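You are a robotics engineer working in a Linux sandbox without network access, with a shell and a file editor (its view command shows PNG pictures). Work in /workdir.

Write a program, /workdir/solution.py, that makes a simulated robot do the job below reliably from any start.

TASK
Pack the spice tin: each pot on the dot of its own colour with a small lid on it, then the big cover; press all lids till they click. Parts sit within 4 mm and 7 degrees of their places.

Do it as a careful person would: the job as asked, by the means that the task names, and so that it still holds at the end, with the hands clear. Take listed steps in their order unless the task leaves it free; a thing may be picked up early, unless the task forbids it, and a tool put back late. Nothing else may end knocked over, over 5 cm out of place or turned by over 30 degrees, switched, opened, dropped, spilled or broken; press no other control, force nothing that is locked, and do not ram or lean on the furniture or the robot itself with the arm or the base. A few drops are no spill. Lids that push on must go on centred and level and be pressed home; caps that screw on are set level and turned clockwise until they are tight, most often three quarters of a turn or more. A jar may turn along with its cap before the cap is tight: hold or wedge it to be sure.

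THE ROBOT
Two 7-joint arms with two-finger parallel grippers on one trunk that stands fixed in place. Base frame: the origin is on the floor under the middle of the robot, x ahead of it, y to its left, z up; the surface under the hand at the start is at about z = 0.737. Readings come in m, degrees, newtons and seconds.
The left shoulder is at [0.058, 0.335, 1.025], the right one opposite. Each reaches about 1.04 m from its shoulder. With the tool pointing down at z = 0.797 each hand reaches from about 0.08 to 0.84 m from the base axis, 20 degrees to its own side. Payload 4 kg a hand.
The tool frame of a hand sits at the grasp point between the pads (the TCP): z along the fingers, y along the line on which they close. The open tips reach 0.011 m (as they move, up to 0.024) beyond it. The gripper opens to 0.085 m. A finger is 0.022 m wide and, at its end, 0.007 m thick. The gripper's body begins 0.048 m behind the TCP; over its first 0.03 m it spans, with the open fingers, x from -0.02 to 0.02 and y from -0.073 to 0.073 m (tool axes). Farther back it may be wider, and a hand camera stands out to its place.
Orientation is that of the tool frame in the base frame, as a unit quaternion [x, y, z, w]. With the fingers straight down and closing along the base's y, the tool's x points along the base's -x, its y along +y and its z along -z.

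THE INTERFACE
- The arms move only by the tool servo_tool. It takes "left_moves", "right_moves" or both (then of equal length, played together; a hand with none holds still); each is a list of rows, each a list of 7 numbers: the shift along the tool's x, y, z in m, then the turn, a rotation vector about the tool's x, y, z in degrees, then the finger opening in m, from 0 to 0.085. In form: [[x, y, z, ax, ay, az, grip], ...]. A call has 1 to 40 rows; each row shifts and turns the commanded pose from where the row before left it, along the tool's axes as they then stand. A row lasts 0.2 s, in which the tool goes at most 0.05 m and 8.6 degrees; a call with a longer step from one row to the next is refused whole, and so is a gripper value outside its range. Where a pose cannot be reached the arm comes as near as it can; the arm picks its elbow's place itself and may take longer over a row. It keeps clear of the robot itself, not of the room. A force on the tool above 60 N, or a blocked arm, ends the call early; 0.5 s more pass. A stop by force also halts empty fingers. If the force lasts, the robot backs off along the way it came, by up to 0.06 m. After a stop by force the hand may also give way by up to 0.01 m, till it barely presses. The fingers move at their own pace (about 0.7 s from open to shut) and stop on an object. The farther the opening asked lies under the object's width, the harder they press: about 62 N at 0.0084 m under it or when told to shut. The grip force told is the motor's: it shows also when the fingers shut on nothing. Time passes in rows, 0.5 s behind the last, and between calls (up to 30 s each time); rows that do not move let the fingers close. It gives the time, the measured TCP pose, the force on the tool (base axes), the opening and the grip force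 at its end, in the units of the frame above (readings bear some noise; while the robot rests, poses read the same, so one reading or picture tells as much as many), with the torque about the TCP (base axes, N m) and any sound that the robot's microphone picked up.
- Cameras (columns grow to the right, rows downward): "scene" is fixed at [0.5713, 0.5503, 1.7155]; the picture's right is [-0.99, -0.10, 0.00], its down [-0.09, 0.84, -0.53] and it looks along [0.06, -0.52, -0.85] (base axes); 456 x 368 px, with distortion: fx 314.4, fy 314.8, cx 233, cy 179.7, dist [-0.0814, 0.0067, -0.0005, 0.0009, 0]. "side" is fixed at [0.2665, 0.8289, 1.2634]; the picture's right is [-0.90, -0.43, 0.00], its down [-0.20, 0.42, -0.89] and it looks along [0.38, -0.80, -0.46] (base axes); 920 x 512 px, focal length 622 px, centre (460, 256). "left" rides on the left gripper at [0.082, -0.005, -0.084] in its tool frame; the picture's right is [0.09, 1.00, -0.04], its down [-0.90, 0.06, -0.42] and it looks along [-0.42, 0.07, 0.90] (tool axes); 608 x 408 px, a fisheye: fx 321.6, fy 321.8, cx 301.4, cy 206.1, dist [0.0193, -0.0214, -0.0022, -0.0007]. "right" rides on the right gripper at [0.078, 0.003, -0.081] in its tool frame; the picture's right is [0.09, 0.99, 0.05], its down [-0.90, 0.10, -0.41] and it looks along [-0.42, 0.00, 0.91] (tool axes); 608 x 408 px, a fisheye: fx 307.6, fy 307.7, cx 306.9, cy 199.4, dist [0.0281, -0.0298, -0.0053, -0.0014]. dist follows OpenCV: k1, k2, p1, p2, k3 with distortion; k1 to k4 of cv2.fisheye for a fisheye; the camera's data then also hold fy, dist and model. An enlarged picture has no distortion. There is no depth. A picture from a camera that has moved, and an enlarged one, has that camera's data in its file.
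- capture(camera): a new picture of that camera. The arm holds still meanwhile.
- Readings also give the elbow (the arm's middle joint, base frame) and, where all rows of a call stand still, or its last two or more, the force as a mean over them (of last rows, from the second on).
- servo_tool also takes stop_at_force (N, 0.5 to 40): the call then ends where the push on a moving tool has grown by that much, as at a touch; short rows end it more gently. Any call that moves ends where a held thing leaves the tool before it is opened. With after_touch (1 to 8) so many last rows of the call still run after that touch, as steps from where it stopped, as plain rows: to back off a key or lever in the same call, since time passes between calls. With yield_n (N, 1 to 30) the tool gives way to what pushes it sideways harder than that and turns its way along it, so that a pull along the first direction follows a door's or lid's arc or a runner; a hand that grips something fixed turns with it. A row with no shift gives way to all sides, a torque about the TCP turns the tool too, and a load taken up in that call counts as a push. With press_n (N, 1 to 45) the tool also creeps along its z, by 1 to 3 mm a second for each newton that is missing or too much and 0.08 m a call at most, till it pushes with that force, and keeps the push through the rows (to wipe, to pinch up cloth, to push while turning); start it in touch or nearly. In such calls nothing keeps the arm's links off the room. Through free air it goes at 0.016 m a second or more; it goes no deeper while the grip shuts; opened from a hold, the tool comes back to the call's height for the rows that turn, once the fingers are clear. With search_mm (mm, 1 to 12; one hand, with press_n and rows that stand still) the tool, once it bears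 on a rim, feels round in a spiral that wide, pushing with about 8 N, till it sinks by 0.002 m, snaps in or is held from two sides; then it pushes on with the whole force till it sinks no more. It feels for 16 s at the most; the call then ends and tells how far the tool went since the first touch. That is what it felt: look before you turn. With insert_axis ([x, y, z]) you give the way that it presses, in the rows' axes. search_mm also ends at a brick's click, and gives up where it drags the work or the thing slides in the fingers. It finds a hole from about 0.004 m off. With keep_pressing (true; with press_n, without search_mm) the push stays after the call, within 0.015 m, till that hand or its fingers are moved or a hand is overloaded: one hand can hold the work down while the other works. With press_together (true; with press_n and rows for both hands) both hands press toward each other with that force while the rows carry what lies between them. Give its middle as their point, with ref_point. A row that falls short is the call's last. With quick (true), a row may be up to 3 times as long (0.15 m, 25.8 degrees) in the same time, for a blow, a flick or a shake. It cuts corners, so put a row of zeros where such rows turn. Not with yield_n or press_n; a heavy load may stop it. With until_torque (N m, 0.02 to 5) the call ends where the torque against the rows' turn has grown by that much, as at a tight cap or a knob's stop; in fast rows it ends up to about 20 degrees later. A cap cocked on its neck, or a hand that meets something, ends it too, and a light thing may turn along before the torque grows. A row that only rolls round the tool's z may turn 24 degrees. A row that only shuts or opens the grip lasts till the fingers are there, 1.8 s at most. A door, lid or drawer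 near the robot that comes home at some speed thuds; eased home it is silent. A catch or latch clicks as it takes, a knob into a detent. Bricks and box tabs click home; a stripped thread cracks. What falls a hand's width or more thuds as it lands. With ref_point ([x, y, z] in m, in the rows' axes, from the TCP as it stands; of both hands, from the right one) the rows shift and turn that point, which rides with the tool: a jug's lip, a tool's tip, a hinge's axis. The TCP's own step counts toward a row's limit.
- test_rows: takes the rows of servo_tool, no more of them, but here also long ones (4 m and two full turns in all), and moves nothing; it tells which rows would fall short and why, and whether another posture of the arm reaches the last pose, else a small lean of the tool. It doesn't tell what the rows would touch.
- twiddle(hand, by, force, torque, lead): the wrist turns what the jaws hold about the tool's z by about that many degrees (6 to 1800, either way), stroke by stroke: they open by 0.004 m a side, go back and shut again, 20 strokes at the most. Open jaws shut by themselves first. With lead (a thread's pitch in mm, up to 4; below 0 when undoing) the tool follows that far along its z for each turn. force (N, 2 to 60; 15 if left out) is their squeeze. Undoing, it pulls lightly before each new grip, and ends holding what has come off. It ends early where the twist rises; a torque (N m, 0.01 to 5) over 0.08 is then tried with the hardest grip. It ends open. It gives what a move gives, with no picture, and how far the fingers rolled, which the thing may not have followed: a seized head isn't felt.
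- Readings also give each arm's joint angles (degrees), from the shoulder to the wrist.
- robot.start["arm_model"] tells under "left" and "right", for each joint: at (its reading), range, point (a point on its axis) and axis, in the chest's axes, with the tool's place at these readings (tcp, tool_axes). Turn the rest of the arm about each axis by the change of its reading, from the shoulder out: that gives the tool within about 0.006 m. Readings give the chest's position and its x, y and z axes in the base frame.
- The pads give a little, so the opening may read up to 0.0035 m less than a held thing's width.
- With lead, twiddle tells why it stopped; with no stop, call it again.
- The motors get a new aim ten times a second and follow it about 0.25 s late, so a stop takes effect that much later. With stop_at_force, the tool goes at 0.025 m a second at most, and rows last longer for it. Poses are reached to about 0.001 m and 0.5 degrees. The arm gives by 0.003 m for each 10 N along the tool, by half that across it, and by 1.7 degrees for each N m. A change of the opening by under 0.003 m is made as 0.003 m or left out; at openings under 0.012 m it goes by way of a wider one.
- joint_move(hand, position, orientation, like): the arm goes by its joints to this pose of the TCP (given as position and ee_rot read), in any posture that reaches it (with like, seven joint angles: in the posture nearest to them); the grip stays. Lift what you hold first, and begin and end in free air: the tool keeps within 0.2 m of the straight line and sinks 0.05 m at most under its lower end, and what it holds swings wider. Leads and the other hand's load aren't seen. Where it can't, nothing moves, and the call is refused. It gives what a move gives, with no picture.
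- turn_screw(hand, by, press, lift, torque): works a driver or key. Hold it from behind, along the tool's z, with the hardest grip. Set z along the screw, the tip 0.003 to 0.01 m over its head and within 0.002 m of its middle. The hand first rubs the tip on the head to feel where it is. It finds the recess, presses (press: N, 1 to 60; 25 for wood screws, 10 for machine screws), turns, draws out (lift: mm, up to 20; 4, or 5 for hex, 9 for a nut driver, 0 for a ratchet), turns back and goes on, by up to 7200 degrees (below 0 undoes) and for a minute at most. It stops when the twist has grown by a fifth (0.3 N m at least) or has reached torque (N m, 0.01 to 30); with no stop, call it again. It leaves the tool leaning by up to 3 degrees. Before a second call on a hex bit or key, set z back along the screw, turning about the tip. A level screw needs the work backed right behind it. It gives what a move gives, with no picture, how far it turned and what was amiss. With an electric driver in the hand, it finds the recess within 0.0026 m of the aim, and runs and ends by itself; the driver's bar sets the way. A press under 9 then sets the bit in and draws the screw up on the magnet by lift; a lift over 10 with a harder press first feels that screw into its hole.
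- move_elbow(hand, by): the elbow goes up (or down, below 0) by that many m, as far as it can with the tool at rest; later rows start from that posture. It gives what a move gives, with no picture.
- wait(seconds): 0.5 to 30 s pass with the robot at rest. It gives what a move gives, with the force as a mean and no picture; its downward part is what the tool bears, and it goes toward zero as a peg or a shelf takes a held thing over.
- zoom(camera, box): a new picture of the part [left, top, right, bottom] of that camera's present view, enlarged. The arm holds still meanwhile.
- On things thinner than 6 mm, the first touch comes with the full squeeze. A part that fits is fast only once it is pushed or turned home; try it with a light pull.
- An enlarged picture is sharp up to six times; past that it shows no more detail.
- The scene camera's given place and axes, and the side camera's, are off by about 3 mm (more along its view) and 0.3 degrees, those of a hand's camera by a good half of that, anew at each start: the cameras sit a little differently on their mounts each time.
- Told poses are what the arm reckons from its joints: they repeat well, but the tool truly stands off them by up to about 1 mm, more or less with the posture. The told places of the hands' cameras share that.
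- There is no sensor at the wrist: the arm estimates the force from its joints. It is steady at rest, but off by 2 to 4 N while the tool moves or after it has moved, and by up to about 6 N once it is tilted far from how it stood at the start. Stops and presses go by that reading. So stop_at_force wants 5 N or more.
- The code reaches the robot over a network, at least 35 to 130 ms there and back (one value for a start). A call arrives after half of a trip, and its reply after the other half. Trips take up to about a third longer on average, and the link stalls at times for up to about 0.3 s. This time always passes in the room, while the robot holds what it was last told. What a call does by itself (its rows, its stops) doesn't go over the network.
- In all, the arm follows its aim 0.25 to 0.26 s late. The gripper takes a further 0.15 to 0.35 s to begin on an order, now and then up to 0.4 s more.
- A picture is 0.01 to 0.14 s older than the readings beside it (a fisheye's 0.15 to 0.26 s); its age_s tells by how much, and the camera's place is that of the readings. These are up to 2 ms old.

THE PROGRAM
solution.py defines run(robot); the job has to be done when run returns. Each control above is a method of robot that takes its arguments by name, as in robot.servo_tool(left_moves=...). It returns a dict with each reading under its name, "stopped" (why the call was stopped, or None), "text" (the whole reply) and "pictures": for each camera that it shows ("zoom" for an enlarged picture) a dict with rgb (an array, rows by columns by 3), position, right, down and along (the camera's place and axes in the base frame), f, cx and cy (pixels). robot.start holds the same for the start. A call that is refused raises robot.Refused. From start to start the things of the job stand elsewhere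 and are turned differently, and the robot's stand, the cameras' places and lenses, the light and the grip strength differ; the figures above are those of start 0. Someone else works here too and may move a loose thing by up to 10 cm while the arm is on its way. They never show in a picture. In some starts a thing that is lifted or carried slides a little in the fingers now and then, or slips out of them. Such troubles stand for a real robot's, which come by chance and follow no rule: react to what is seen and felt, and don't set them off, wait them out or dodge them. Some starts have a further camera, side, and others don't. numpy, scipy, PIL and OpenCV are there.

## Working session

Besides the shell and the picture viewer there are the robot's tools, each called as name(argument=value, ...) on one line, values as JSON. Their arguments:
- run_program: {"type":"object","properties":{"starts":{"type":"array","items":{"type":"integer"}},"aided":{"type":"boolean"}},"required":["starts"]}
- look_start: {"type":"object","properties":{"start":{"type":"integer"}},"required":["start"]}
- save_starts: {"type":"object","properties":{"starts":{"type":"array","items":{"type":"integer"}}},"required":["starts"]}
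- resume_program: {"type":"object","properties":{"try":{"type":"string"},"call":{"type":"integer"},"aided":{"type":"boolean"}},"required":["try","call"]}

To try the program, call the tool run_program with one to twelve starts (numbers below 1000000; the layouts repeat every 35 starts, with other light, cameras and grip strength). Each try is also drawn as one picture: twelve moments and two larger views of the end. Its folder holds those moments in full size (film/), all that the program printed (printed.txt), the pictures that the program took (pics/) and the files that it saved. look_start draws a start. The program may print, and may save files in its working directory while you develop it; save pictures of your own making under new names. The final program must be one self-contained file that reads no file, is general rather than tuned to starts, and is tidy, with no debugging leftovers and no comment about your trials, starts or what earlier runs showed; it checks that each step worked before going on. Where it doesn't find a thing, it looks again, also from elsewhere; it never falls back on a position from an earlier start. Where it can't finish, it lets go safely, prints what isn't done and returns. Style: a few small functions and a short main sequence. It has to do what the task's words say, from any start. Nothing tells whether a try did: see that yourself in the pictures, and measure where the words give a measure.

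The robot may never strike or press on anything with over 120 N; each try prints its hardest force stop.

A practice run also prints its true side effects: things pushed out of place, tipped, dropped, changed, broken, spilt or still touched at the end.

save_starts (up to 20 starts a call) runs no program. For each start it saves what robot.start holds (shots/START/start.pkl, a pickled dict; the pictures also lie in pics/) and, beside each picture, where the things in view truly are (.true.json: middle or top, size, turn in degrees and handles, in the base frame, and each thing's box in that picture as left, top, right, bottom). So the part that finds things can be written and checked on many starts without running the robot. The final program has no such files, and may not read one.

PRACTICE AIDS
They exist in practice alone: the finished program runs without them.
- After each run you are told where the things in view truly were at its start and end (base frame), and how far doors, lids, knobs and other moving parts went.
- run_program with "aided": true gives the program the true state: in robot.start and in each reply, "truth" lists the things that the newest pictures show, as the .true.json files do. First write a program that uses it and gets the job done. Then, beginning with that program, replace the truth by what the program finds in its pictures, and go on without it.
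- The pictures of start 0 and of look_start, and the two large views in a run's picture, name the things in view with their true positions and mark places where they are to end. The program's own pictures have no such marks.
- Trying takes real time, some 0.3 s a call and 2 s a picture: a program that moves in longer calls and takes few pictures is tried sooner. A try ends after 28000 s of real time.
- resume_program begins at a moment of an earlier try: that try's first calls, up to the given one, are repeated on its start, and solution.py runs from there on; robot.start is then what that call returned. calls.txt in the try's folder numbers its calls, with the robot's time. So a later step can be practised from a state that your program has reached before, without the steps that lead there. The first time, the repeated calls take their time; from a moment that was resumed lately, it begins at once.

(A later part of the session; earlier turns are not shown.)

```bash
cd /workdir && cat -n main.py
```

```text
     1	"""Packs the spice tin.
     2	
     3	Each pot gets a small lid, which is pressed till it clicks, and is then carried by the lid's
     4	knob to the dot of its colour. The cover goes on last. All parts are round, so they are found
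     5	by matching circles to the edges in the pictures of the hand cameras. A held part and its goal
     6	are measured in one picture, so that the error of the camera's mounting cancels.
     7	"""
     8	import re
     9	from collections import namedtuple
    10	from contextlib import suppress
    11	
    12	import cv2
    13	import numpy as np
    14	from scipy.optimize import linear_sum_assignment
    15	from scipy.spatial.transform import Rotation
    16	
    17	UP = np.array([0.0, 0.0, 1.0])
    18	STILL = np.zeros(6)
    19	NOMINAL_TABLE = 0.74                      # where the search for the table's height begins
    20	CLEARANCE = 0.088                         # over the table; higher than anything that stands on it
    21	FINGERTIP = np.array([-0.003, 0, 0.024])  # in the tool frame
    22	HAND_LENGTH = 0.333                       # from the wrist to the fingertips
    23	WRIST_NEAR, WRIST_FAR = 0.29, 0.70        # the wrist's level range from the shoulder
    24	SURVEY = [(0.45, 0.36, 5), (0.68, 0.38, 25), (0.68, 0.12, 25), (0.45, 0.12, 5)]  # x, |y|, lean
    25	SURVEY_SHIFTS = [(0, 0), (-0.08, 0.07), (0.02, -0.09)]
    26	ATTEMPTS = 5
    27	
    28	
    29	class Mishap(Exception):
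    30	    """A step did not work out."""
    31	
    32	
    33	def at_height(point, z):
    34	    return np.array([point[0], point[1], z])
    35	
    36	
    37	def apart(a, b):
    38	    return np.hypot(a[0] - b[0], a[1] - b[1])
    39	
    40	
    41	def toward(degrees):
    42	    return np.array([np.cos(np.radians(degrees)), np.sin(np.radians(degrees)), 0.0])
    43	
    44	
    45	# ---------------------------------------------------------------- the parts, in mm at scale 1
    46	
    47	def arc(radius, height, span=360, facing=0):
    48	    """Points of a level arc, as rows of x, y, z and the direction of its normal."""
    49	    angle = np.radians(facing + span * (np.arange(40) - 19.5) / 40)
    50	    return np.c_[radius * np.cos(angle), radius * np.sin(angle), np.full(40, height), angle]
    51	
    52	
    53	# arcs: its edges; held: those that show beside the fingers; knob: the height of the knob's foot
    54	Kind = namedtuple("Kind", "name arcs held knob opening", defaults=[None] * 3)
    55	Thing = namedtuple("Thing", "kind place score colour")
    56	
    57	LID = Kind("small lid", [arc(28.8, 8), arc(7, 10), arc(7, 22.2)],
    58	           [arc(28.7, 8, 200), arc(24.9, 8, 200), arc(7, 10.5, 110), arc(7, 22.2, 110, 180)],
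    59	           10, 0.030)
    60	CLOSED_POT = Kind("closed pot", [arc(28.7, 40), arc(26.4, 40), arc(7, 44.3), arc(7, 56.5)],
    61	                  [arc(r, 40, 200) for r in (28.7, 26.5, 24.6)] + [arc(7, 44.3, 110), arc(7, 56.5, 110, 180)],
    62	                  44.3, 0.028)
    63	OPEN_POT = Kind("open pot", [arc(28.5, 40.3), arc(26.15, 40.3)])
    64	COVER = Kind("cover", [arc(78.6, 14), arc(102.5, 11)], [arc(79, 14, 260), arc(103, 11, 260)], 11, 0.046)
    65	KINDS = LID, CLOSED_POT, OPEN_POT, COVER
    66	TIN_RIM = [arc(96.1, 66.5, 120, facing) for facing in (0, 120, 240)]
    67	EMPTY_SEAT = [arc(16.8, 0), arc(25.9, 0)]
    68	SEATS = [3.5 * UP] + [3.5 * UP + 63.1 * toward(angle) for angle in range(0, 360, 60)]
    69	
    70	
    71	# ---------------------------------------------------------------- seeing
    72	
    73	class View:
    74	    """A hand camera's picture, redrawn as if looking straight down: level circles stay round."""
    75	    FOCAL, HALF = 320, 450
    76	
    77	    def __init__(self, picture):
    78	        self.eye = np.array(picture["position"])
    79	        y, x = np.mgrid[-self.HALF:self.HALF, -self.HALF:self.HALF]
    80	        rays = np.float32(np.dstack([x, y, np.full_like(x, -self.FOCAL)]))
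    81	        right, down, along = (rays @ np.float32(picture[axis]) for axis in ("right", "down", "along"))
    82	        aside = np.hypot(right, down) + 1e-6
    83	        angle = np.minimum(np.arctan2(aside, along), 1.3)
    84	        gain = angle * np.polyval([*picture["dist"][::-1], 1], angle ** 2) / aside
    85	        source = np.dstack([picture["cx"] + picture["f"] * gain * right, picture["cy"] + picture["fy"] * gain * down])
    86	        self.rgb = cv2.remap(np.float32(picture["rgb"]), np.float32(source - 0.5), None, cv2.INTER_CUBIC)
    87	        self.edges = self.edge_field(self.rgb)
    88	
    89	    @staticmethod
    90	    def edge_field(rgb):
    91	        """Cosine and sine of twice each edge's direction, weighted by how much it stands out."""
    92	        smooth = cv2.GaussianBlur(rgb, None, 0.8)
    93	        gx, gy = cv2.Scharr(smooth, -1, 1, 0) / 32, cv2.Scharr(smooth, -1, 0, 1) / 32
    94	        strength = np.sqrt((gx * gx + gy * gy).sum(2))
    95	        norm = (strength + 0.1) * (cv2.GaussianBlur(strength, None, 3) + 1)
    96	        field = np.dstack([(gx * gx - gy * gy).sum(2) / norm, (2 * gx * gy).sum(2) / norm])
    97	        return cv2.GaussianBlur(field, None, 0.7)
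    98	
    99	    def sample(self, image, points):
   100	        ray = np.float32(points - self.eye)
   101	        return cv2.remap(image, self.HALF - self.FOCAL * ray[..., :2] / ray[..., 2:], None, cv2.INTER_LINEAR)
   102	
   103	    def scores(self, shape, places):
   104	        """How well the shape fits at each place: about 1 or more where it is, near 0 elsewhere."""
   105	        normals = np.c_[np.cos(2 * shape[:, 3]), np.sin(2 * shape[:, 3])] / len(shape)
   106	        batches = np.array_split(np.reshape(places, (-1, 1, 3)), len(places) // 1000 + 1)
   107	        return np.concatenate([np.tensordot(self.sample(self.edges, batch + shape[:, :3]), normals)
   108	                               for batch in batches])
   109	
   110	    def fit(self, shape, place, reach=0.003, rise=0.006):
   111	        """The score and the place of the best fit near a place; its size tells its height."""
   112	        for step in (0.001, 0.0004, 0.00015):
   113	            across = np.arange(-reach, reach + step / 2, step)
   114	            offsets = np.stack(np.meshgrid(across, across, np.arange(-rise, rise + step, 3 * step)), -1)
   115	            sight = (self.eye - place) / (self.eye - place)[2]
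   116	            places = place + offsets.reshape(-1, 3) @ np.array([[1, 0, 0], [0, 1, 0], sight])
   117	            scores = self.scores(shape, places)
   118	            place, reach, rise = places[scores.argmax()], 0.8 * step, 2.4 * step
   119	        return scores.max(), place
   120	
   121	    def guesses(self, shape, z, count):
   122	        """The places at height z where the first circle of the shape fits best."""
   123	        per_metre = self.FOCAL / (self.eye[2] - z - shape[0, 2])
   124	        radius = np.hypot(*shape[0, :2]) * per_metre
   125	        y, x = np.mgrid[-int(radius) - 3:int(radius) + 4, -int(radius) - 3:int(radius) + 4]
   126	        ring = np.exp(2j * np.arctan2(y, x) - (np.hypot(x, y) - radius) ** 2 / 2)
   127	        match = cv2.filter2D(self.edges[..., 0], -1, ring.real) + cv2.filter2D(self.edges[..., 1], -1, ring.imag)
   128	        y, x = np.nonzero(match == cv2.dilate(match, np.ones((21, 21))))
   129	        best = np.argsort(-match[y, x])[:count]
   130	        return [at_height(self.eye[:2] + (pixel - self.HALF) / per_metre, z) for pixel in np.c_[x, y][best]]
   131	
   132	    def patch(self, middle, radius):
   133	        disc = np.vstack([arc(r, 0) for r in np.linspace(0.2, 1, 8) * radius])[:, :3]
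   134	        return self.sample(self.rgb, (middle + disc)[None])[0]
   135	
   136	    def colour(self, middle):
   137	        """Redness, yellowness and, with little weight since shadows change it, brightness."""
   138	        red, green, blue = np.median(self.patch(middle, 0.012), 0).clip(0) + 10
   139	        most = max(red, green, blue)
   140	        return np.array([(red - green) / most, (green - blue) / most, 0.13 * np.log(most)])
   141	
   142	
   143	class Kit:
   144	    """What is known of the tin and the loose parts."""
   145	
   146	    def __init__(self):
   147	        self.scale, self.yaw = 1.0, 0.0
   148	        self.tin = np.array([0.6, 0, NOMINAL_TABLE])     # the middle of its foot
   149	        self.colours = []   # of the dots, seat by seat
   150	        self.filled = []    # seats
   151	        self.things = []
   152	
   153	    def shape(self, arcs, yaw=0.0):
   154	        rows = np.vstack(arcs)
   155	        points = Rotation.from_euler("z", yaw, degrees=True).apply(rows[:, :3]) * self.scale / 1000
   156	        return np.c_[points, rows[:, 3] + np.radians(yaw)]
   157	
   158	    def tin_shape(self, yaw):
   159	        return self.shape(TIN_RIM + [edge + [*middle, 0] for seat, middle in enumerate(SEATS)
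   160	                                     for edge in (CLOSED_POT.arcs if seat in self.filled else EMPTY_SEAT)], yaw)
   161	
   162	    def seat(self, seat):
   163	        return self.tin + self.shape([[*SEATS[seat], 0]], self.yaw)[0, :3]
   164	
   165	    def knob(self, kind):
   166	        return UP * kind.knob * self.scale / 1000
   167	
   168	    def find_tin(self, view, least, rise=0.004):
   169	        """Looks for the tin all over a view, and notes its place and turn if it scores enough."""
   170	        rim = self.shape(TIN_RIM)
   171	        places = [view.fit(rim, guess)[1] for z in self.tin[2] + np.arange(-rise, rise + 0.001, 0.004)
   172	                  for guess in view.guesses(rim, z, 2)]
   173	        places.append(view.fit(self.tin_shape(self.yaw), self.tin, 0.008)[1])
   174	        yaws = self.yaw + np.arange(-30, 30)
   175	        scores = np.array([view.scores(self.tin_shape(yaw), places) for yaw in yaws])
   176	        turn, spot = np.unravel_index(scores.argmax(), scores.shape)
   177	        score, place, yaw = max(((*view.fit(self.tin_shape(yaw), places[spot]), yaw)
   178	                                 for yaw in yaws[turn] + np.arange(-1, 1.1, 0.5)), key=lambda fit: fit[0])
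   179	        if score > least:
   180	            self.tin, self.yaw = place, yaw
   181	        return score
   182	
   183	    def find(self, view, kind):
   184	        """All parts of a kind of which a view shows every edge."""
   185	        shape, found = self.shape(kind.arcs), []
   186	        for guess in view.guesses(shape, self.tin[2] + 0.003, 30):
   187	            score, place = view.fit(shape, guess)
   188	            if min(view.scores(self.shape([edge]), place)[0] for edge in kind.arcs) > 0.68:
   189	                found.append(Thing(kind, place, score, view.colour(place + 0.03 * UP)))
   190	        return found
   191	
   192	    def take_stock(self, views):
   193	        """Lists the loose parts, each as the kind on which the views agree best."""
   194	        def plain_ring(thing):
   195	            return thing.kind is OPEN_POT and (thing.score < 0.95 or apart(thing.place, self.tin) < 0.11)
   196	
   197	        def doubt(thing):
   198	            alike = [other for other in found if other.kind is thing.kind and apart(other.place, thing.place) < 0.007]
   199	            return thing.kind is OPEN_POT, -sum(other.score for other in alike)
   200	
   201	        found = [thing for view in views for kind in KINDS for thing in self.find(view, kind) if not plain_ring(thing)]
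   202	        self.things, taken = [], [self.seat(seat) for seat in self.filled]
   203	        for thing in sorted(found, key=doubt):
   204	            if all(apart(thing.place, place) > 0.04 for place in taken):
   205	                self.things.append(thing)
   206	                taken.append(thing.place)
   207	        if len(self.loose(OPEN_POT)) >= len(self.free_seats()):
   208	            self.things = [thing._replace(kind=LID) if thing.kind is CLOSED_POT else thing for thing in self.things]
   209	
   210	    def loose(self, kind):
   211	        return [thing for thing in self.things if thing.kind is kind]
   212	
   213	    def free_seats(self):
   214	        return [seat for seat in range(len(SEATS)) if seat not in self.filled]
   215	
   216	    def complete(self):
   217	        left = len(self.free_seats()) - len(self.loose(CLOSED_POT))
   218	        return self.loose(COVER) and min(len(self.loose(LID)), len(self.loose(OPEN_POT))) >= left
   219	
   220	    def next_pot(self):
   221	        """The pot to go on with and its seat, from pairing open pots with free dots by colour."""
   222	        seats = self.free_seats()
   223	        pots = (self.loose(OPEN_POT) + self.loose(CLOSED_POT)[:1])[:len(seats)]
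   224	        if len(pots) < len(seats):
   225	            raise Mishap("a pot is missing")
   226	        misfit = [[np.sum((pot.colour - self.colours[seat]) ** 2) * (pot.kind is OPEN_POT) for pot in pots]
   227	                  for seat in seats]
   228	        pairs = [(pots[pot], seats[seat]) for seat, pot in zip(*linear_sum_assignment(misfit))]
   229	        return min(pairs, key=lambda pair: pair[0].kind is OPEN_POT)
   230	
   231	
   232	# ---------------------------------------------------------------- moving
   233	
   234	class Arm:
   235	    """One arm. Its hand points down, leaning toward its heading, with the camera in front."""
   236	
   237	    def __init__(self, robot, name, side, clicks):
   238	        self.robot, self.name, self.side, self.clicks = robot, name, side, clicks
   239	        self.shoulder = np.array([0.06, 0.335 * side, 0])
   240	        self.rest = np.array([0.38, 0.40 * side, 0.97])
   241	        self.heading, self.lean, self.opening = 0, 5, 0.085
   242	        self.taken_from = None
   243	        self.reply = robot.joint_move(hand=name, position=list(self.rest), orientation=list(self.turn().as_quat()),
   244	                                      like=[0, 30, 0, 80, 0, 60, 0])
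   245	
   246	    def turn(self):
   247	        return Rotation.from_euler("ZYX", [self.heading, -self.lean, 180], degrees=True)
   248	
   249	    def pose(self):
   250	        return np.array(self.reply[self.name + "_position"]), Rotation.from_quat(self.reply[self.name + "_ee_rot"])
   251	
   252	    def tip(self):
   253	        position, turn = self.pose()
   254	        return position + turn.apply(FINGERTIP)
   255	
   256	    def holds(self):
   257	        return self.opening == 0 and self.reply[self.name + "_grip_width"] > 0.009
   258	
   259	    def bearing(self, place):
   260	        return np.degrees(np.arctan2(place[1] - self.shoulder[1], place[0] - self.shoulder[0]))
   261	
   262	    def lean_for(self, *places):
   263	        beyond = max(apart(place, self.shoulder) for place in places) - WRIST_FAR
   264	        return np.degrees(np.arcsin(np.clip(beyond / HAND_LENGTH, 0.09, 0.6)))
   265	
   266	    def face(self, place, obstacles=()):
   267	        """Heads for a place, swung aside if the wrist or the fingers would be cramped there."""
   268	        def cost(heading):
   269	            wrist = apart(place - HAND_LENGTH * np.sin(np.radians(self.lean)) * toward(heading), self.shoulder)
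   270	            overlaps = [radius - apart(place + side * toward(heading + 90), middle)
   271	                        for middle, radius in obstacles for side in (-0.05, 0.05)]
   272	            return max(0, WRIST_NEAR - wrist, wrist - WRIST_FAR - 0.01, *overlaps)
   273	
   274	        self.heading = min(self.bearing(place) + self.side * np.array(sorted(range(-90, 91, 10), key=abs)), key=cost)
   275	
   276	    def rows_to(self, tip):
   277	        start, start_turn = self.pose()
   278	        end = tip - self.turn().apply(FINGERTIP)
   279	        twist = (start_turn.inv() * self.turn()).as_rotvec(degrees=True)
   280	        count = int(max(np.linalg.norm(end - start) / 0.04, np.linalg.norm(twist) / 8)) + 1
   281	        turns = [start_turn * Rotation.from_rotvec(twist * row / count, degrees=True) for row in range(count)]
   282	        return [np.r_[turn.inv().apply(end - start), twist] / count for turn in turns]
   283	
   284	    def send(self, rows, **options):
   285	        """Plays rows of six numbers with the present opening; tells whether they were stopped."""
   286	        options[self.name + "_moves"] = [[*map(float, row), self.opening] for row in rows]
   287	        self.reply = self.robot.servo_tool(**options)
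   288	        self.clicks += re.findall("heard:.*(snap|click)", self.reply["text"])
   289	        if self.opening == 0 and not self.holds():
   290	            raise Mishap("the fingers are empty")
   291	        return self.reply["stopped"]
   292	
   293	    def move(self, tip):
   294	        """Goes straight through free air, and lets the arm settle."""
   295	        for _ in range(2):
   296	            if self.send(self.rows_to(tip) + [STILL] * 2):
   297	                raise Mishap(self.reply["stopped"])
   298	            if np.linalg.norm(self.tip() - tip) < 0.003:
   299	                return
   300	
   301	    def touch(self, tip, tolerance):
   302	        """Goes down to a light touch at a point; a stop above it may be friction, so it tries on."""
   303	        for _ in range(2):
   304	            if not self.send(self.rows_to(tip - 0.02 * UP), stop_at_force=7):
   305	                raise Mishap("there was nothing to touch")
   306	            if self.tip()[2] < tip[2] + tolerance:
   307	                return
   308	        raise Mishap("something is in the way")
   309	
   310	    def press(self):
   311	        """Pushes down harder and harder till it clicks, then takes the load off."""
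   312	        way = -UP - 0.34 * toward(self.bearing(self.tip()))  # a loaded arm gives outward; this cancels it
   313	        axis = list(self.turn().inv().apply(way / np.linalg.norm(way)))
   314	        for force in (12, 22, 33, 45, 45):
   315	            if self.send([STILL] * 4, press_n=force, insert_axis=axis) or self.clicks:
   316	                break
   317	        if not self.reply["stopped"]:
   318	            self.send([STILL] * 8, press_n=2, insert_axis=axis)
   319	        if not self.clicks:
   320	            raise Mishap("it did not click")
   321	
   322	    def grip(self, opening):
   323	        self.opening = opening
   324	        self.send([STILL])
   325	
   326	    def rise(self, z):
   327	        if self.tip()[2] < z - 0.005:
   328	            self.move(at_height(self.tip(), z))
   329	
   330	    def hover(self, place, z, back=0.0, obstacles=()):
   331	        self.face(place, obstacles)
   332	        self.move(at_height(place, z) - back * toward(self.heading))
   333	
   334	    def park(self):
   335	        if apart(self.tip(), self.rest) > 0.02:
   336	            self.lean = 5
   337	            self.hover(self.rest, self.rest[2])
   338	
   339	    def look(self):
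   340	        return View(self.robot.capture(camera=self.name)["pictures"][self.name])
   341	
   342	
   343	# ---------------------------------------------------------------- the job
   344	
   345	class Job:
   346	    def __init__(self, robot):
   347	        self.robot, self.kit = robot, Kit()
   348	        self.clicks = []  # heard since the lid in work was fetched
   349	        self.arms = [Arm(robot, "left", 1, self.clicks), Arm(robot, "right", -1, self.clicks)]
   350	
   351	    def use(self, arm):
   352	        for other in self.arms:
   353	            if other is not arm:
   354	                other.park()
   355	        return arm
   356	
   357	    def arm_for(self, *places):
   358	        return min(self.arms, key=lambda arm: max(apart(place, arm.shoulder) for place in places))
   359	
   360	    def height(self, kind=LID):
   361	        """Where the fingertips travel so that they and their load pass over everything."""
   362	        return self.kit.tin[2] + CLEARANCE + self.kit.knob(kind)[2]
   363	
   364	    def sweep(self, shift):
   365	        views = []
   366	        for arm in map(self.use, self.arms):
   367	            arm.opening = 0.085
   368	            for x, y, arm.lean in SURVEY:
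   369	                arm.hover([x + shift[0], (y + shift[1]) * arm.side, 0], NOMINAL_TABLE + 0.22)
   370	                views.append(arm.look())
   371	        return views
   372	
   373	    def measure_tin(self):
   374	        """Looks at the empty tin from three places, for the kit's size and the dots' colours."""
   375	        kit, arm = self.kit, self.use(self.arm_for(self.kit.tin))
   376	        arm.lean, aside = 22, toward(arm.bearing(kit.tin) + 90)
   377	        eyes, sights, colours = [], [], []
   378	        for place in [kit.tin + shift * aside for shift in (-0.08, 0, 0.08)]:
   379	            arm.hover(place, NOMINAL_TABLE + 0.15, 0.04)
   380	            view = arm.look()
   381	            if kit.find_tin(view, 0.8, 0.02) < 0.8:
   382	                raise Mishap("the tin is not where it was")
   383	            eyes.append(view.eye)
   384	            sights.append(kit.tin - view.eye)
   385	            colours.append([view.colour(kit.seat(seat)) for seat in range(len(SEATS))])
   386	        scale = np.linalg.norm(eyes[0] - eyes[-1]) / np.linalg.norm(sights[0] - sights[-1])
   387	        places = eyes + scale * np.array(sights)
   388	        if np.ptp(places, axis=0).max() > 0.005:
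   389	            raise Mishap("the tin moved while it was measured")
   390	        kit.scale, kit.tin, kit.colours = scale, places.mean(0), list(np.mean(colours, 0))
   391	
   392	    def survey(self):
   393	        """Looks over the table, and again from other places while anything is missing."""
   394	        kit, views, tin_seen = self.kit, [], False
   395	        for shift in SURVEY_SHIFTS:
   396	            fresh = sorted(self.sweep(shift), key=lambda view: apart(view.eye, kit.tin))
   397	            views += fresh
   398	            tin_seen = tin_seen or any(kit.find_tin(view, 0.7, 0.008 if kit.colours else 0.04) > 0.7 for view in fresh)
   399	            if tin_seen:
   400	                if not kit.colours:
   401	                    self.measure_tin()
   402	                kit.take_stock(views)
   403	                if kit.complete():
   404	                    break
   405	        if not tin_seen:
   406	            raise Mishap("the tin is not in sight")
   407	
   408	    def nearest(self, things, place, within):
   409	        things = [thing for thing in things if apart(thing.place, place) < within]
   410	        if not things:
   411	            raise Mishap("a part is not in sight")
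   412	        return min(things, key=lambda thing: apart(thing.place, place))
   413	
   414	    def grasp(self, arm, thing, *goals):
   415	        """Takes a part by its knob, leaning the hand enough to reach the goals with it."""
   416	        kit, kind = self.kit, thing.kind
   417	        obstacles = [(kit.tin, 0.11)] + [(pot.place, 0.025) for pot in kit.loose(OPEN_POT)]
   418	        self.use(arm).opening, arm.lean = kind.opening, arm.lean_for(thing.place, *goals)
   419	        arm.hover(thing.place, self.height(kind), 0.03, obstacles)
   420	        place = self.nearest(kit.find(arm.look(), kind), thing.place, 0.035).place
   421	        arm.move(at_height(place, self.height(kind)))
   422	        arm.move(place + kit.knob(kind) + 0.032 * UP)
   423	        score, place = arm.look().fit(kit.shape(kind.arcs), place, 0.004)
   424	        if score < 0.7:
   425	            raise Mishap(f"the {kind.name} has moved")
   426	        arm.touch(place + kit.knob(kind), 0.01)
   427	        arm.move(arm.tip() + 0.002 * UP)
   428	        arm.grip(0)
   429	        arm.taken_from = arm.tip()
   430	        kit.things = [other for other in kit.things if other is not thing]
   431	
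   432	    def put_down(self, arm, tip):
   433	        arm.hover(tip, arm.tip()[2])
   434	        with suppress(Mishap):
   435	            arm.touch(tip, 0.01)
   436	        self.let_go(arm)
   437	
   438	    def let_go(self, arm):
   439	        arm.grip(min(0.085, arm.reply[arm.name + "_grip_width"] + 0.015))
   440	        arm.rise(self.height(CLOSED_POT))
   441	
   442	    def lower(self, arm, kind, near, back, goal_in):
   443	        """Carries the held part over and sets it on its goal, which goal_in finds in a view."""
   444	        kit = self.kit
   445	        arm.rise(self.height(kind))
   446	        arm.hover(near, self.height(kind), back)
   447	        view = arm.look()
   448	        score, held = view.fit(kit.shape(kind.held, arm.heading), arm.tip() - kit.knob(kind) - 0.003 * UP, 0.009, 0.012)
   449	        if score < 0.7:
   450	            raise Mishap(f"the {kind.name} sits askew in the fingers")
   451	        tip = arm.tip() + goal_in(view) - held
   452	        arm.move(at_height(tip, self.height(kind)))
   453	        arm.touch(tip, 0.006)
   454	
   455	    def seat_in(self, view, seat):
   456	        if self.kit.find_tin(view, 0.42) < 0.42:
   457	            raise Mishap("the tin is not where it was")
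   458	        return self.kit.seat(seat)
   459	
   460	    def pass_across(self, lid):
   461	        """Brings a lid to a bare spot between the arms."""
   462	        arm, middle = self.arm_for(lid.place), at_height([0.42, 0], self.kit.tin[2])
   463	        self.grasp(arm, lid)
   464	        arm.rise(self.height())
   465	        arm.hover(middle, self.height(), 0.08)
   466	        view = arm.look()
   467	
   468	        def clutter(spot):
   469	            patch = view.patch(spot, 0.042).clip(1)
   470	            return np.mean((patch.max(0) + 20) / patch.min(0)) + 100 * max(0, 0.17 - apart(spot, self.kit.tin))
   471	
   472	        spot = min((middle + [x / 100, y / 100, 0] for x in range(-6, 7) for y in range(-12, 13)), key=clutter)
   473	        self.put_down(arm, spot + self.kit.knob(LID))
   474	        return lid._replace(place=spot)
   475	
   476	    def put_lid_on(self, arm, pot, seat):
   477	        """Sets the nearest small lid on a pot, and keeps hold of it."""
   478	        kit = self.kit
   479	        self.clicks.clear()
   480	        lid = self.nearest(kit.loose(LID), arm.shoulder, 2)
   481	        if (apart(lid.place, arm.shoulder) > 0.79 or lid.place[1] * arm.side < -0.2) and self.arm_for(lid.place) is not arm:
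   482	            lid = self.pass_across(lid)
   483	        self.grasp(arm, lid, pot.place, kit.seat(seat))
   484	        mouth = kit.knob(CLOSED_POT) - kit.knob(LID)
   485	        self.lower(arm, LID, pot.place, 0.07,
   486	                   lambda view: self.nearest(kit.find(view, OPEN_POT), pot.place, 0.025).place + mouth)
   487	
   488	    def pack(self):
   489	        """Closes the next pot and stands it on the dot of its colour."""
   490	        kit = self.kit
   491	        pot, seat = kit.next_pot()
   492	        arm = self.arm_for(pot.place, kit.seat(seat))
   493	        if pot.kind is OPEN_POT:
   494	            self.put_lid_on(arm, pot, seat)
   495	        else:
   496	            self.grasp(arm, pot, kit.seat(seat))
   497	        if not self.clicks:
   498	            arm.press()
   499	        arm.taken_from = arm.tip()
   500	        kit.things = [other for other in kit.things if other is not pot]
   501	        self.lower(arm, CLOSED_POT, kit.seat(seat), 0.07, lambda view: self.seat_in(view, seat))
   502	        self.let_go(arm)
   503	        view = arm.look()
   504	        goal = self.seat_in(view, seat)
   505	        score, place = view.fit(kit.shape(CLOSED_POT.arcs), goal, 0.008, 0)
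   506	        if score < 0.6 or apart(place, goal) > 0.003:
   507	            raise Mishap("the pot is not in its seat")
   508	        kit.filled.append(seat)
   509	
   510	    def close(self):
   511	        """Presses the cover on the tin, which shows through its glass."""
   512	        kit = self.kit
   513	        self.clicks.clear()
   514	        cover = self.nearest(kit.loose(COVER), kit.tin, 2)
   515	        arm = self.arm_for(cover.place, kit.tin)
   516	        self.grasp(arm, cover, kit.tin)
   517	        self.lower(arm, COVER, kit.tin, 0, lambda view: self.seat_in(view, 0) + 0.056 * kit.scale * UP)
   518	        arm.press()
   519	        self.let_go(arm)
   520	
   521	    def clear_hands(self):
   522	        """Puts back whatever is held and lifts the hands clear."""
   523	        for arm in self.arms:
   524	            if not arm.holds():
   525	                arm.opening = max(arm.opening, 0.02)
   526	            arm.rise(self.height(CLOSED_POT))
   527	            if arm.holds():
   528	                self.put_down(arm, arm.taken_from)
   529	
   530	    def persist(self, step):
   531	        """Tries a step till it works, starting afresh from what is seen after each mishap."""
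   532	        for attempt in range(ATTEMPTS):
   533	            try:
   534	                if attempt:
   535	                    self.clear_hands()
   536	                if attempt or not self.kit.colours:
   537	                    self.survey()
   538	                step()
   539	                return True
   540	            except (Mishap, self.robot.Refused) as mishap:
   541	                print(f"Trouble: {mishap}.")
   542	        return False
   543	
   544	    def withdraw(self):
   545	        for _ in range(ATTEMPTS):
   546	            with suppress(Mishap, self.robot.Refused):
   547	                self.clear_hands()
   548	                self.use(None)
   549	                return
   550	
   551	
   552	def run(robot):
   553	    job = Job(robot)
   554	    done = all(job.persist(job.pack) for _ in SEATS) and job.persist(job.close)
   555	    job.withdraw()
   556	    if done:
   557	        print("The tin is packed and all lids have clicked.")
   558	    else:
   559	        print(f"Not done: {len(SEATS) - len(job.kit.filled)} pots are not packed, and the cover is not on.")
```

```bash
cd /workdir && cat dbg.py && ls && ls runs | tail -30
```

```text
# ======================= debug suffix
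np.set_printoptions(precision=4,suppress=True,linewidth=250)
import sys,traceback
def _wrap(cls,name,after=None,before=None):
    f=getattr(cls,name)
    def g(self,*a,**k):
        if before: before(self,*a,**k)
        try: r=f(self,*a,**k)
        except Exception as e:
            if after: after(self,e,*a,**k)
            raise
        if after: after(self,r,*a,**k)
        return r
    setattr(cls,name,g)
_N=[0];_TR=[]
def _send(s,r,rows,**k):
    R=s.reply;n=s.name
    who='>'.join(f.name for f in traceback.extract_stack()[:-1] if f.name not in('g','<genexpr>','<lambda>'))
    print(f"{n[0]} {'>'.join(who.split('>')[-3:])} t={R['t']:.1f} tip={s.tip()} h={s.heading:.0f} l={s.lean:.0f} {k.get('press_n','')} F={R[n+'_force']} w={R[n+'_grip_width']} J={np.round(R[n+'_joint angles']).astype(int)}",[l[:110] for l in R['text'].split('\n') if not l.startswith(("left_","right_","chest","t:","left joints allow","right joints allow"))])
_wrap(Arm,'send',_send)
def _look(s,r):
    _N[0]+=1;print(f"  LOOK {_N[0]} eye={np.round(s.pose()[1].inv().apply(r.eye-s.pose()[0])*1000,1)}")
_wrap(Arm,'touch',lambda s,r,tip,*a,**k:print(f"  TOUCH {sys._getframe(2).f_code.co_name} {getattr(sys._getframe(2).f_locals.get('kind'),'name','')} {np.round((s.tip()-tip)*1000,1)} lean={s.lean:.0f}"))
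_wrap(Arm,'move',lambda s,r,tip,*a,**k:np.linalg.norm(s.tip()-tip)>.003 and print(f"  MOVEERR {np.round((s.tip()-tip)*1000,1)}"))
def _fit(s,r,shape,place,*a,**k):
    w=sys._getframe(2).f_code.co_name
    if w in('grasp','lower','pack','check_seat'): print(f"  FIT {w} score={r[0]:.2f} at={r[1]} d={np.round((r[1]-place)*1000,1)}")
_wrap(View,'fit',_fit)
_wrap(Kit,'find_tin',lambda s,r,*a,**k:print(f"  TIN {r} {s.tin} yaw={s.yaw} s={s.scale:.4f}"))
_wrap(Kit,'take_stock',lambda s,r,*a:[print(f"  STOCK {t.kind.name} {t.place} {t.score:.2f} {t.colour}") for t in s.things]+[print('  SCALE',s.scale,s.tin,'\n',np.array(s.colours))])
_wrap(Job,'pack',before=lambda s:print('===== filled',s.kit.filled))
_mi=Mishap.__init__
def _minit(s,*a): _TR.append(str(a[0])[:60]);_mi(s,*a)
Mishap.__init__=_minit
import pickle
_LOG=[]
def _look2(s):
    r=s.robot.capture(camera=s.name);pic=dict(r['pictures'][s.name]);pic['rgb']=cv2.imencode('.png',pic['rgb'])[1]
    f=sys._getframe(1);k=f.f_locals.get('kind')
    print(f"  LOOK {len(_LOG)}")
    _LOG.append(dict(tag=f.f_code.co_name+(' '+k.name if k else ''),arm=s.name,pic=pic,truth=r.get('truth'),tip=s.tip(),tilt=s.lean,heading=s.heading,pose=(s.pose()[0],s.pose()[1].as_quat())))
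    return View(r['pictures'][s.name])
Arm.look=_look2
def _judge(robot):
    T=robot.capture(camera='scene').get('truth')
    if not T: return ''
    g=lambda n:[t for t in T if t['name']==n]
    tin=g('spice tin')[0];s=tin['size'][0]/.198;c=np.array(tin['centre']);o=[];l=[]
    for k,n in enumerate('turmeric coriander mustard salt cumin lentil chilli'.split()):
        p=g(n+' pot')
        if not p: o.append(None);continue
        o.append(round(float(1000*apart(p[0]['centre'],c+(k>0)*.0635*s*toward(tin['yaw']+60*k))),1))
        lid=min(g('pot lid'),key=lambda t:apart(t['centre'],p[0]['centre']));l.append(round(1000*(lid['centre'][2]-p[0]['centre'][2])/s))
    cv=g('tin cover')[0]
    return f"OFF {o} LID {l} COVER {1000*apart(cv['centre'],c):.1f} {1000*(cv['centre'][2]-c[2])/s:.1f} TILT {[(t['name'],t['tilt']) for t in T if t['tilt']>1]}"
_run=run
def run(robot):
    try: _run(robot)
    finally:
        pickle.dump(_LOG,open('log.pkl','wb'))
        print(' '*2300+'TROUBLES',_TR,_judge(robot))
aided1.py
an.py
an2.py
cam.py
data.py
dbg.py
ev1.py
ev2.py
ev3.py
ev4.py
ev5.py
ev6.py
ev7.py
ev8.py
ev8_0.pkl
ev8_1.pkl
ev8b.py
ev9.py
exp1.py
exp2.py
held.py
lib0.py
logs.py
main.py
main_v1.py
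mont.py
per.py
pics
pr.sh
prof.py
rep2.py
rep3.py
runs
rz.py
sh2.py
shots
show.py
solution.py
st.py
start0
sum.py
t1.txt
tune.py
v
012_start102
012_start103
012_start104
012_start105
012_start106
012_start107
012_start108
012_start109
013_start102
013_start108
013_start110
013_start111
013_start44
013_start9
014_start112
014_start113
014_start114
014_start115
015_start112
015_start113
015_start115
015_start116
015_start117
015_start118
015_start119
015_start120
015_start121
015_start122
015_start123
015_start124
```

```bash
cd /workdir && grep -h "press>send" runs/01[235]_*/printed.txt | grep -E "blocked" | cut -c1-330 | head -30; echo; grep -h "press>send" runs/01[235]_*/printed.txt | grep -E "snap|click" | sed -E 's/.* l=[0-9]+ ([0-9]+) F.*/\1/' | sort -n | uniq -c
```

```text
(no output)
```

```bash
cd /workdir && grep -h "press" runs/01[235]_*/printed.txt | grep -E "blocked" | cut -c1-400 | head -30; echo; grep -h "press" runs/01[235]_*/printed.txt | grep -E "heard" | sed -E 's/.*>([a-z_]+)>press.* l=[0-9]+ ([0-9]+) F.*/\1 \2/' | sort -n | uniq -c
```

```text
r persist>close>press t=360.3 tip=[0.6717 0.1023 0.8024] h=36 l=9 45 F=[0.5, -0.8, 1.7] w=0.0248 J=[32 65 -9 40  9 64 -3] ['heard: snap', 'stops so far: 1', 'stopped in row 4 (right hand): the arm was blocked; the commanded pose is now the measured one']
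r persist>close>press t=404.8 tip=[0.6924 0.0784 0.8158] h=33 l=10 45 F=[-2.2, 0.5, 1.9] w=0.0272 J=[ 30  64 -10  38   9  66  -3] ['heard: snap', 'stops so far: 1', 'stopped in row 4 (right hand): the arm was blocked; the commanded pose is now the measured one']
l persist>pack>press t=171.8 tip=[0.7636 0.2087 0.7963] h=-10 l=5 45 F=[0.0, -2.6, 1.7] w=0.0141 J=[ 7 63 -9 44  9 66 -3] ['heard: snap', 'stops so far: 1', 'stopped in row 4 (left hand): the arm was blocked; the commanded pose is now the measured one']
r persist>close>press t=478.0 tip=[ 0.6641 -0.0331  0.8056] h=27 l=5 45 F=[-1.3, -0.8, 2.7] w=0.0259 J=[26 56 -1 57  1 60  0] ['heard: snap', 'stops so far: 1', 'stopped in row 4 (right hand): the arm was blocked; the commanded pose is now the measured one']
l persist>pack>press t=294.2 tip=[0.783  0.3811 0.803 ] h=4 l=5 45 F=[0.9, 1.9, 1.8] w=0.0144 J=[-6 64 -6 40  6 68 -2] ['heard: snap', 'stops so far: 1', 'stopped in row 4 (left hand): the arm was blocked; the commanded pose is now the measured one']
l persist>pack>press t=365.1 tip=[0.7824 0.2623 0.7995] h=-6 l=5 45 F=[0.8, 1.2, 3.8] w=0.0144 J=[ 3 65 -6 40  6 68 -2] ['heard: snap', 'stops so far: 2', 'stopped in row 4 (left hand): the arm was blocked; the commanded pose is now the measured one']
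l persist>close>press t=484.2 tip=[0.7004 0.0431 0.8181] h=-24 l=5 45 F=[-1.3, 0.9, 1.0] w=0.0245 J=[24 59  0 48  0 66  1] ['heard: snap', 'stops so far: 1', 'stopped in row 4 (left hand): the arm was blocked; the commanded pose is now the measured one']
r persist>close>press t=401.3 tip=[0.6748 0.0372 0.8039] h=31 l=5 45 F=[-2.1, 0.3, 1.7] w=0.0249 J=[31 62  2 43 -2 67  1] ['heard: snap', 'stops so far: 1', 'stopped in row 4 (right hand): the arm was blocked; the commanded pose is now the measured one']
r persist>close>press t=504.7 tip=[0.7209 0.0351 0.8026] h=29 l=10 45 F=[-2.2, -1.3, 1.1] w=0.0236 J=[32 65  9 38 -9 65  4] ['heard: snap', 'stops so far: 1', 'stopped in row 4 (right hand): the arm was blocked; the commanded pose is now the measured one']
l persist>close>press t=486.4 tip=[ 0.7114 -0.1013  0.804 ] h=-34 l=14 45 F=[-4.3, -0.2, 1.6] w=0.0244 J=[35 66  4 38 -5 60  2] ['heard: snap', 'stops so far: 1', 'stopped in row 4 (left hand): the arm was blocked; the commanded pose is now the measured one']
r persist>close>press t=466.7 tip=[ 0.7031 -0.0506  0.8125] h=24 l=5 45 F=[-0.4, -0.5, 0.0] w=0.0248 J=[25 59  4 49 -4 64  2] ['heard: snap', 'stops so far: 1', 'stopped in row 4 (right hand): the arm was blocked; the commanded pose is now the measured one']
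l persist>pack>press t=385.0 tip=[0.761  0.201  0.7833] h=-11 l=14 45 F=[1.6, -1.5, 2.5] w=0.0144 J=[ 8 56 -5 64  6 44 -3] ['heard: snap', 'stops so far: 1', 'stopped in row 4 (left hand): the arm was blocked; the commanded pose is now the measured one']
r persist>close>press t=428.0 tip=[ 0.6927 -0.0078  0.8056] h=27 l=5 45 F=[-1.9, -0.2, 1.5] w=0.0264 J=[26 62 -3 45  3 67 -1] ['heard: snap', 'stops so far: 2', 'stopped in row 4 (right hand): the arm was blocked; the commanded pose is now the measured one']

      1 close 12
      5 close 22
      8 close 33
     10 close 45
     28 pack 12
     75 pack 22
     30 pack 33
     14 pack 45
```

```bash
cd /workdir && grep -h -B3 -E "press .* 45 F" runs/01[235]_*/printed.txt | grep -E "press |^--" | sed -E 's/J=\[[^]]*\]//; s/persist>//; s/, .stops so far.*blocked.*/ BLOCKED/' | cut -c1-150 | grep -E " (33|45) F|^--"
```

```text
r close>press t=358.4 tip=[0.6716 0.1024 0.8035] h=36 l=9 33 F=[4.1, 1.4, 30.1] w=0.0248  []
r close>press t=360.3 tip=[0.6717 0.1023 0.8024] h=36 l=9 45 F=[0.5, -0.8, 1.7] w=0.0248  ['heard: snap' BLOCKED
--
r close>press t=402.8 tip=[0.693  0.079  0.8168] h=33 l=10 33 F=[4.1, 5.0, 29.3] w=0.0272  []
r close>press t=404.8 tip=[0.6924 0.0784 0.8158] h=33 l=10 45 F=[-2.2, 0.5, 1.9] w=0.0272  ['heard: snap' BLOCKED
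--
l pack>press t=169.9 tip=[0.7638 0.2083 0.7968] h=-10 l=5 33 F=[2.8, -1.6, 31.6] w=0.0141  []
l pack>press t=171.8 tip=[0.7636 0.2087 0.7963] h=-10 l=5 45 F=[0.0, -2.6, 1.7] w=0.0141  ['heard: snap' BLOCKED
--
r close>press t=476.1 tip=[ 0.6648 -0.0328  0.8066] h=27 l=5 33 F=[1.6, 0.8, 31.5] w=0.0259  []
r close>press t=478.0 tip=[ 0.6641 -0.0331  0.8056] h=27 l=5 45 F=[-1.3, -0.8, 2.7] w=0.0259  ['heard: snap' BLOCKED
--
l pack>press t=99.5 tip=[0.6492 0.2736 0.7989] h=-6 l=5 33 F=[0.0, 0.9, 33.2] w=0.0144  []
l pack>press t=100.9 tip=[0.6492 0.2737 0.7977] h=-6 l=5 45 F=[-0.9, 2.1, 47.1] w=0.0144  ['heard: snap']
--
l pack>press t=140.3 tip=[0.6434 0.3849 0.7991] h=5 l=5 33 F=[1.4, 1.4, 32.9] w=0.0144  []
l pack>press t=141.6 tip=[0.6436 0.3853 0.7979] h=5 l=5 45 F=[2.8, 1.7, 44.5] w=0.0144  ['heard: snap']
--
l pack>press t=181.2 tip=[0.5679 0.2562 0.7999] h=-9 l=5 33 F=[0.3, 2.0, 34.5] w=0.0144  []
l pack>press t=182.6 tip=[0.5683 0.2559 0.799 ] h=-9 l=5 45 F=[1.4, 1.8, 47.2] w=0.0144  ['heard: snap']
--
l pack>press t=221.1 tip=[0.551  0.4102 0.7991] h=9 l=5 33 F=[-0.7, 1.3, 33.0] w=0.0144  []
l pack>press t=222.4 tip=[0.5508 0.4103 0.7983] h=9 l=5 45 F=[-0.6, 1.6, 46.3] w=0.0144  ['heard: snap']
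--
l pack>press t=292.4 tip=[0.7816 0.3807 0.8034] h=4 l=5 33 F=[2.1, 3.5, 31.4] w=0.0144  []
l pack>press t=294.2 tip=[0.783  0.3811 0.803 ] h=4 l=5 45 F=[0.9, 1.9, 1.8] w=0.0144  ['heard: snap' BLOCKED
--
l pack>press t=363.2 tip=[0.7812 0.2622 0.7999] h=-6 l=5 33 F=[1.9, 0.7, 32.1] w=0.0144  ['stops so far: 1']
l pack>press t=365.1 tip=[0.7824 0.2623 0.7995] h=-6 l=5 45 F=[0.8, 1.2, 3.8] w=0.0144  ['heard: snap' BLOCKED
--
l pack>press t=403.0 tip=[0.6419 0.4906 0.8011] h=15 l=14 33 F=[0.3, 0.6, 32.3] w=0.0144  ['stops so far: 2']
l pack>press t=404.3 tip=[0.6424 0.4907 0.7999] h=15 l=14 45 F=[0.0, 0.9, 44.9] w=0.0144  ['heard: snap', 'stops so far: 2']
--
l close>press t=482.3 tip=[0.701  0.0431 0.8192] h=-24 l=5 33 F=[2.4, 0.7, 31.0] w=0.0245  []
l close>press t=484.2 tip=[0.7004 0.0431 0.8181] h=-24 l=5 45 F=[-1.3, 0.9, 1.0] w=0.0245  ['heard: snap' BLOCKED
--
r close>press t=399.4 tip=[0.6745 0.0372 0.8048] h=31 l=5 33 F=[3.1, 2.1, 31.1] w=0.0249  []
r close>press t=401.3 tip=[0.6748 0.0372 0.8039] h=31 l=5 45 F=[-2.1, 0.3, 1.7] w=0.0249  ['heard: snap' BLOCKED
--
r close>press t=461.8 tip=[ 0.6049 -0.0595  0.8202] h=27 l=5 33 F=[0.2, 2.6, 31.7] w=0.0258  []
r close>press t=463.2 tip=[ 0.6045 -0.0596  0.8188] h=27 l=5 45 F=[-0.4, 1.6, 44.6] w=0.0258  ['heard: snap']
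--
r close>press t=502.8 tip=[0.7207 0.0351 0.8035] h=29 l=10 33 F=[0.9, -0.3, 29.6] w=0.0236  []
r close>press t=504.7 tip=[0.7209 0.0351 0.8026] h=29 l=10 45 F=[-2.2, -1.3, 1.1] w=0.0236  ['heard: snap' BLOCKED
--
l close>press t=484.6 tip=[ 0.7116 -0.1014  0.8049] h=-34 l=14 33 F=[5.3, -5.6, 27.9] w=0.0244  []
l close>press t=486.4 tip=[ 0.7114 -0.1013  0.804 ] h=-34 l=14 45 F=[-4.3, -0.2, 1.6] w=0.0244  ['heard: snap' BLOCKED
--
r close>press t=464.9 tip=[ 0.7029 -0.0508  0.8135] h=24 l=5 33 F=[1.9, 0.4, 31.4] w=0.0248  []
r close>press t=466.7 tip=[ 0.7031 -0.0506  0.8125] h=24 l=5 45 F=[-0.4, -0.5, 0.0] w=0.0248  ['heard: snap' BLOCKED
--
l pack>press t=483.6 tip=[0.6195 0.3122 0.7944] h=-2 l=5 33 F=[0.3, 1.1, 34.1] w=0.0131  []
l pack>press t=485.0 tip=[0.6195 0.3122 0.7923] h=-2 l=5 45 F=[-2.7, 1.4, 47.4] w=0.0131  ['heard: snap']
--
l pack>press t=74.2 tip=[0.5587 0.2074 0.7827] h=-14 l=5 33 F=[-0.9, 1.3, 34.8] w=0.0144  []
l pack>press t=75.6 tip=[0.5588 0.2074 0.7812] h=-14 l=5 45 F=[0.4, 0.1, 47.1] w=0.0144  ['heard: snap']
--
l pack>press t=115.1 tip=[0.6591 0.1965 0.7839] h=-13 l=13 33 F=[0.6, -0.5, 32.5] w=0.0144  []
l pack>press t=116.5 tip=[0.6587 0.1965 0.783 ] h=-13 l=13 45 F=[-1.2, 0.4, 46.5] w=0.0144  ['heard: snap']
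--
l pack>press t=156.5 tip=[0.6563 0.2707 0.7825] h=-6 l=5 33 F=[-1.8, -0.2, 34.2] w=0.0144  []
l pack>press t=157.9 tip=[0.6567 0.2711 0.7816] h=-6 l=5 45 F=[-0.2, -0.3, 46.3] w=0.0144  ['heard: snap']
--
l pack>press t=267.6 tip=[0.6894 0.3769 0.7826] h=4 l=5 33 F=[-0.9, 1.7, 33.3] w=0.0144  []
l pack>press t=269.0 tip=[0.6895 0.377  0.7814] h=4 l=5 45 F=[2.0, 0.0, 45.8] w=0.0144  ['heard: snap']
--
l pack>press t=383.1 tip=[0.7602 0.201  0.7839] h=-11 l=14 33 F=[2.2, -0.9, 32.4] w=0.0144  []
l pack>press t=385.0 tip=[0.761  0.201  0.7833] h=-11 l=14 45 F=[1.6, -1.5, 2.5] w=0.0144  ['heard: snap' BLOCKED
--
r close>press t=426.1 tip=[ 0.6924 -0.0078  0.8063] h=27 l=5 33 F=[3.1, 2.2, 30.4] w=0.0264  ['stops so far: 1']
r close>press t=428.0 tip=[ 0.6927 -0.0078  0.8056] h=27 l=5 45 F=[-1.9, -0.2, 1.5] w=0.0264  ['heard: snap' BLOCKED
```

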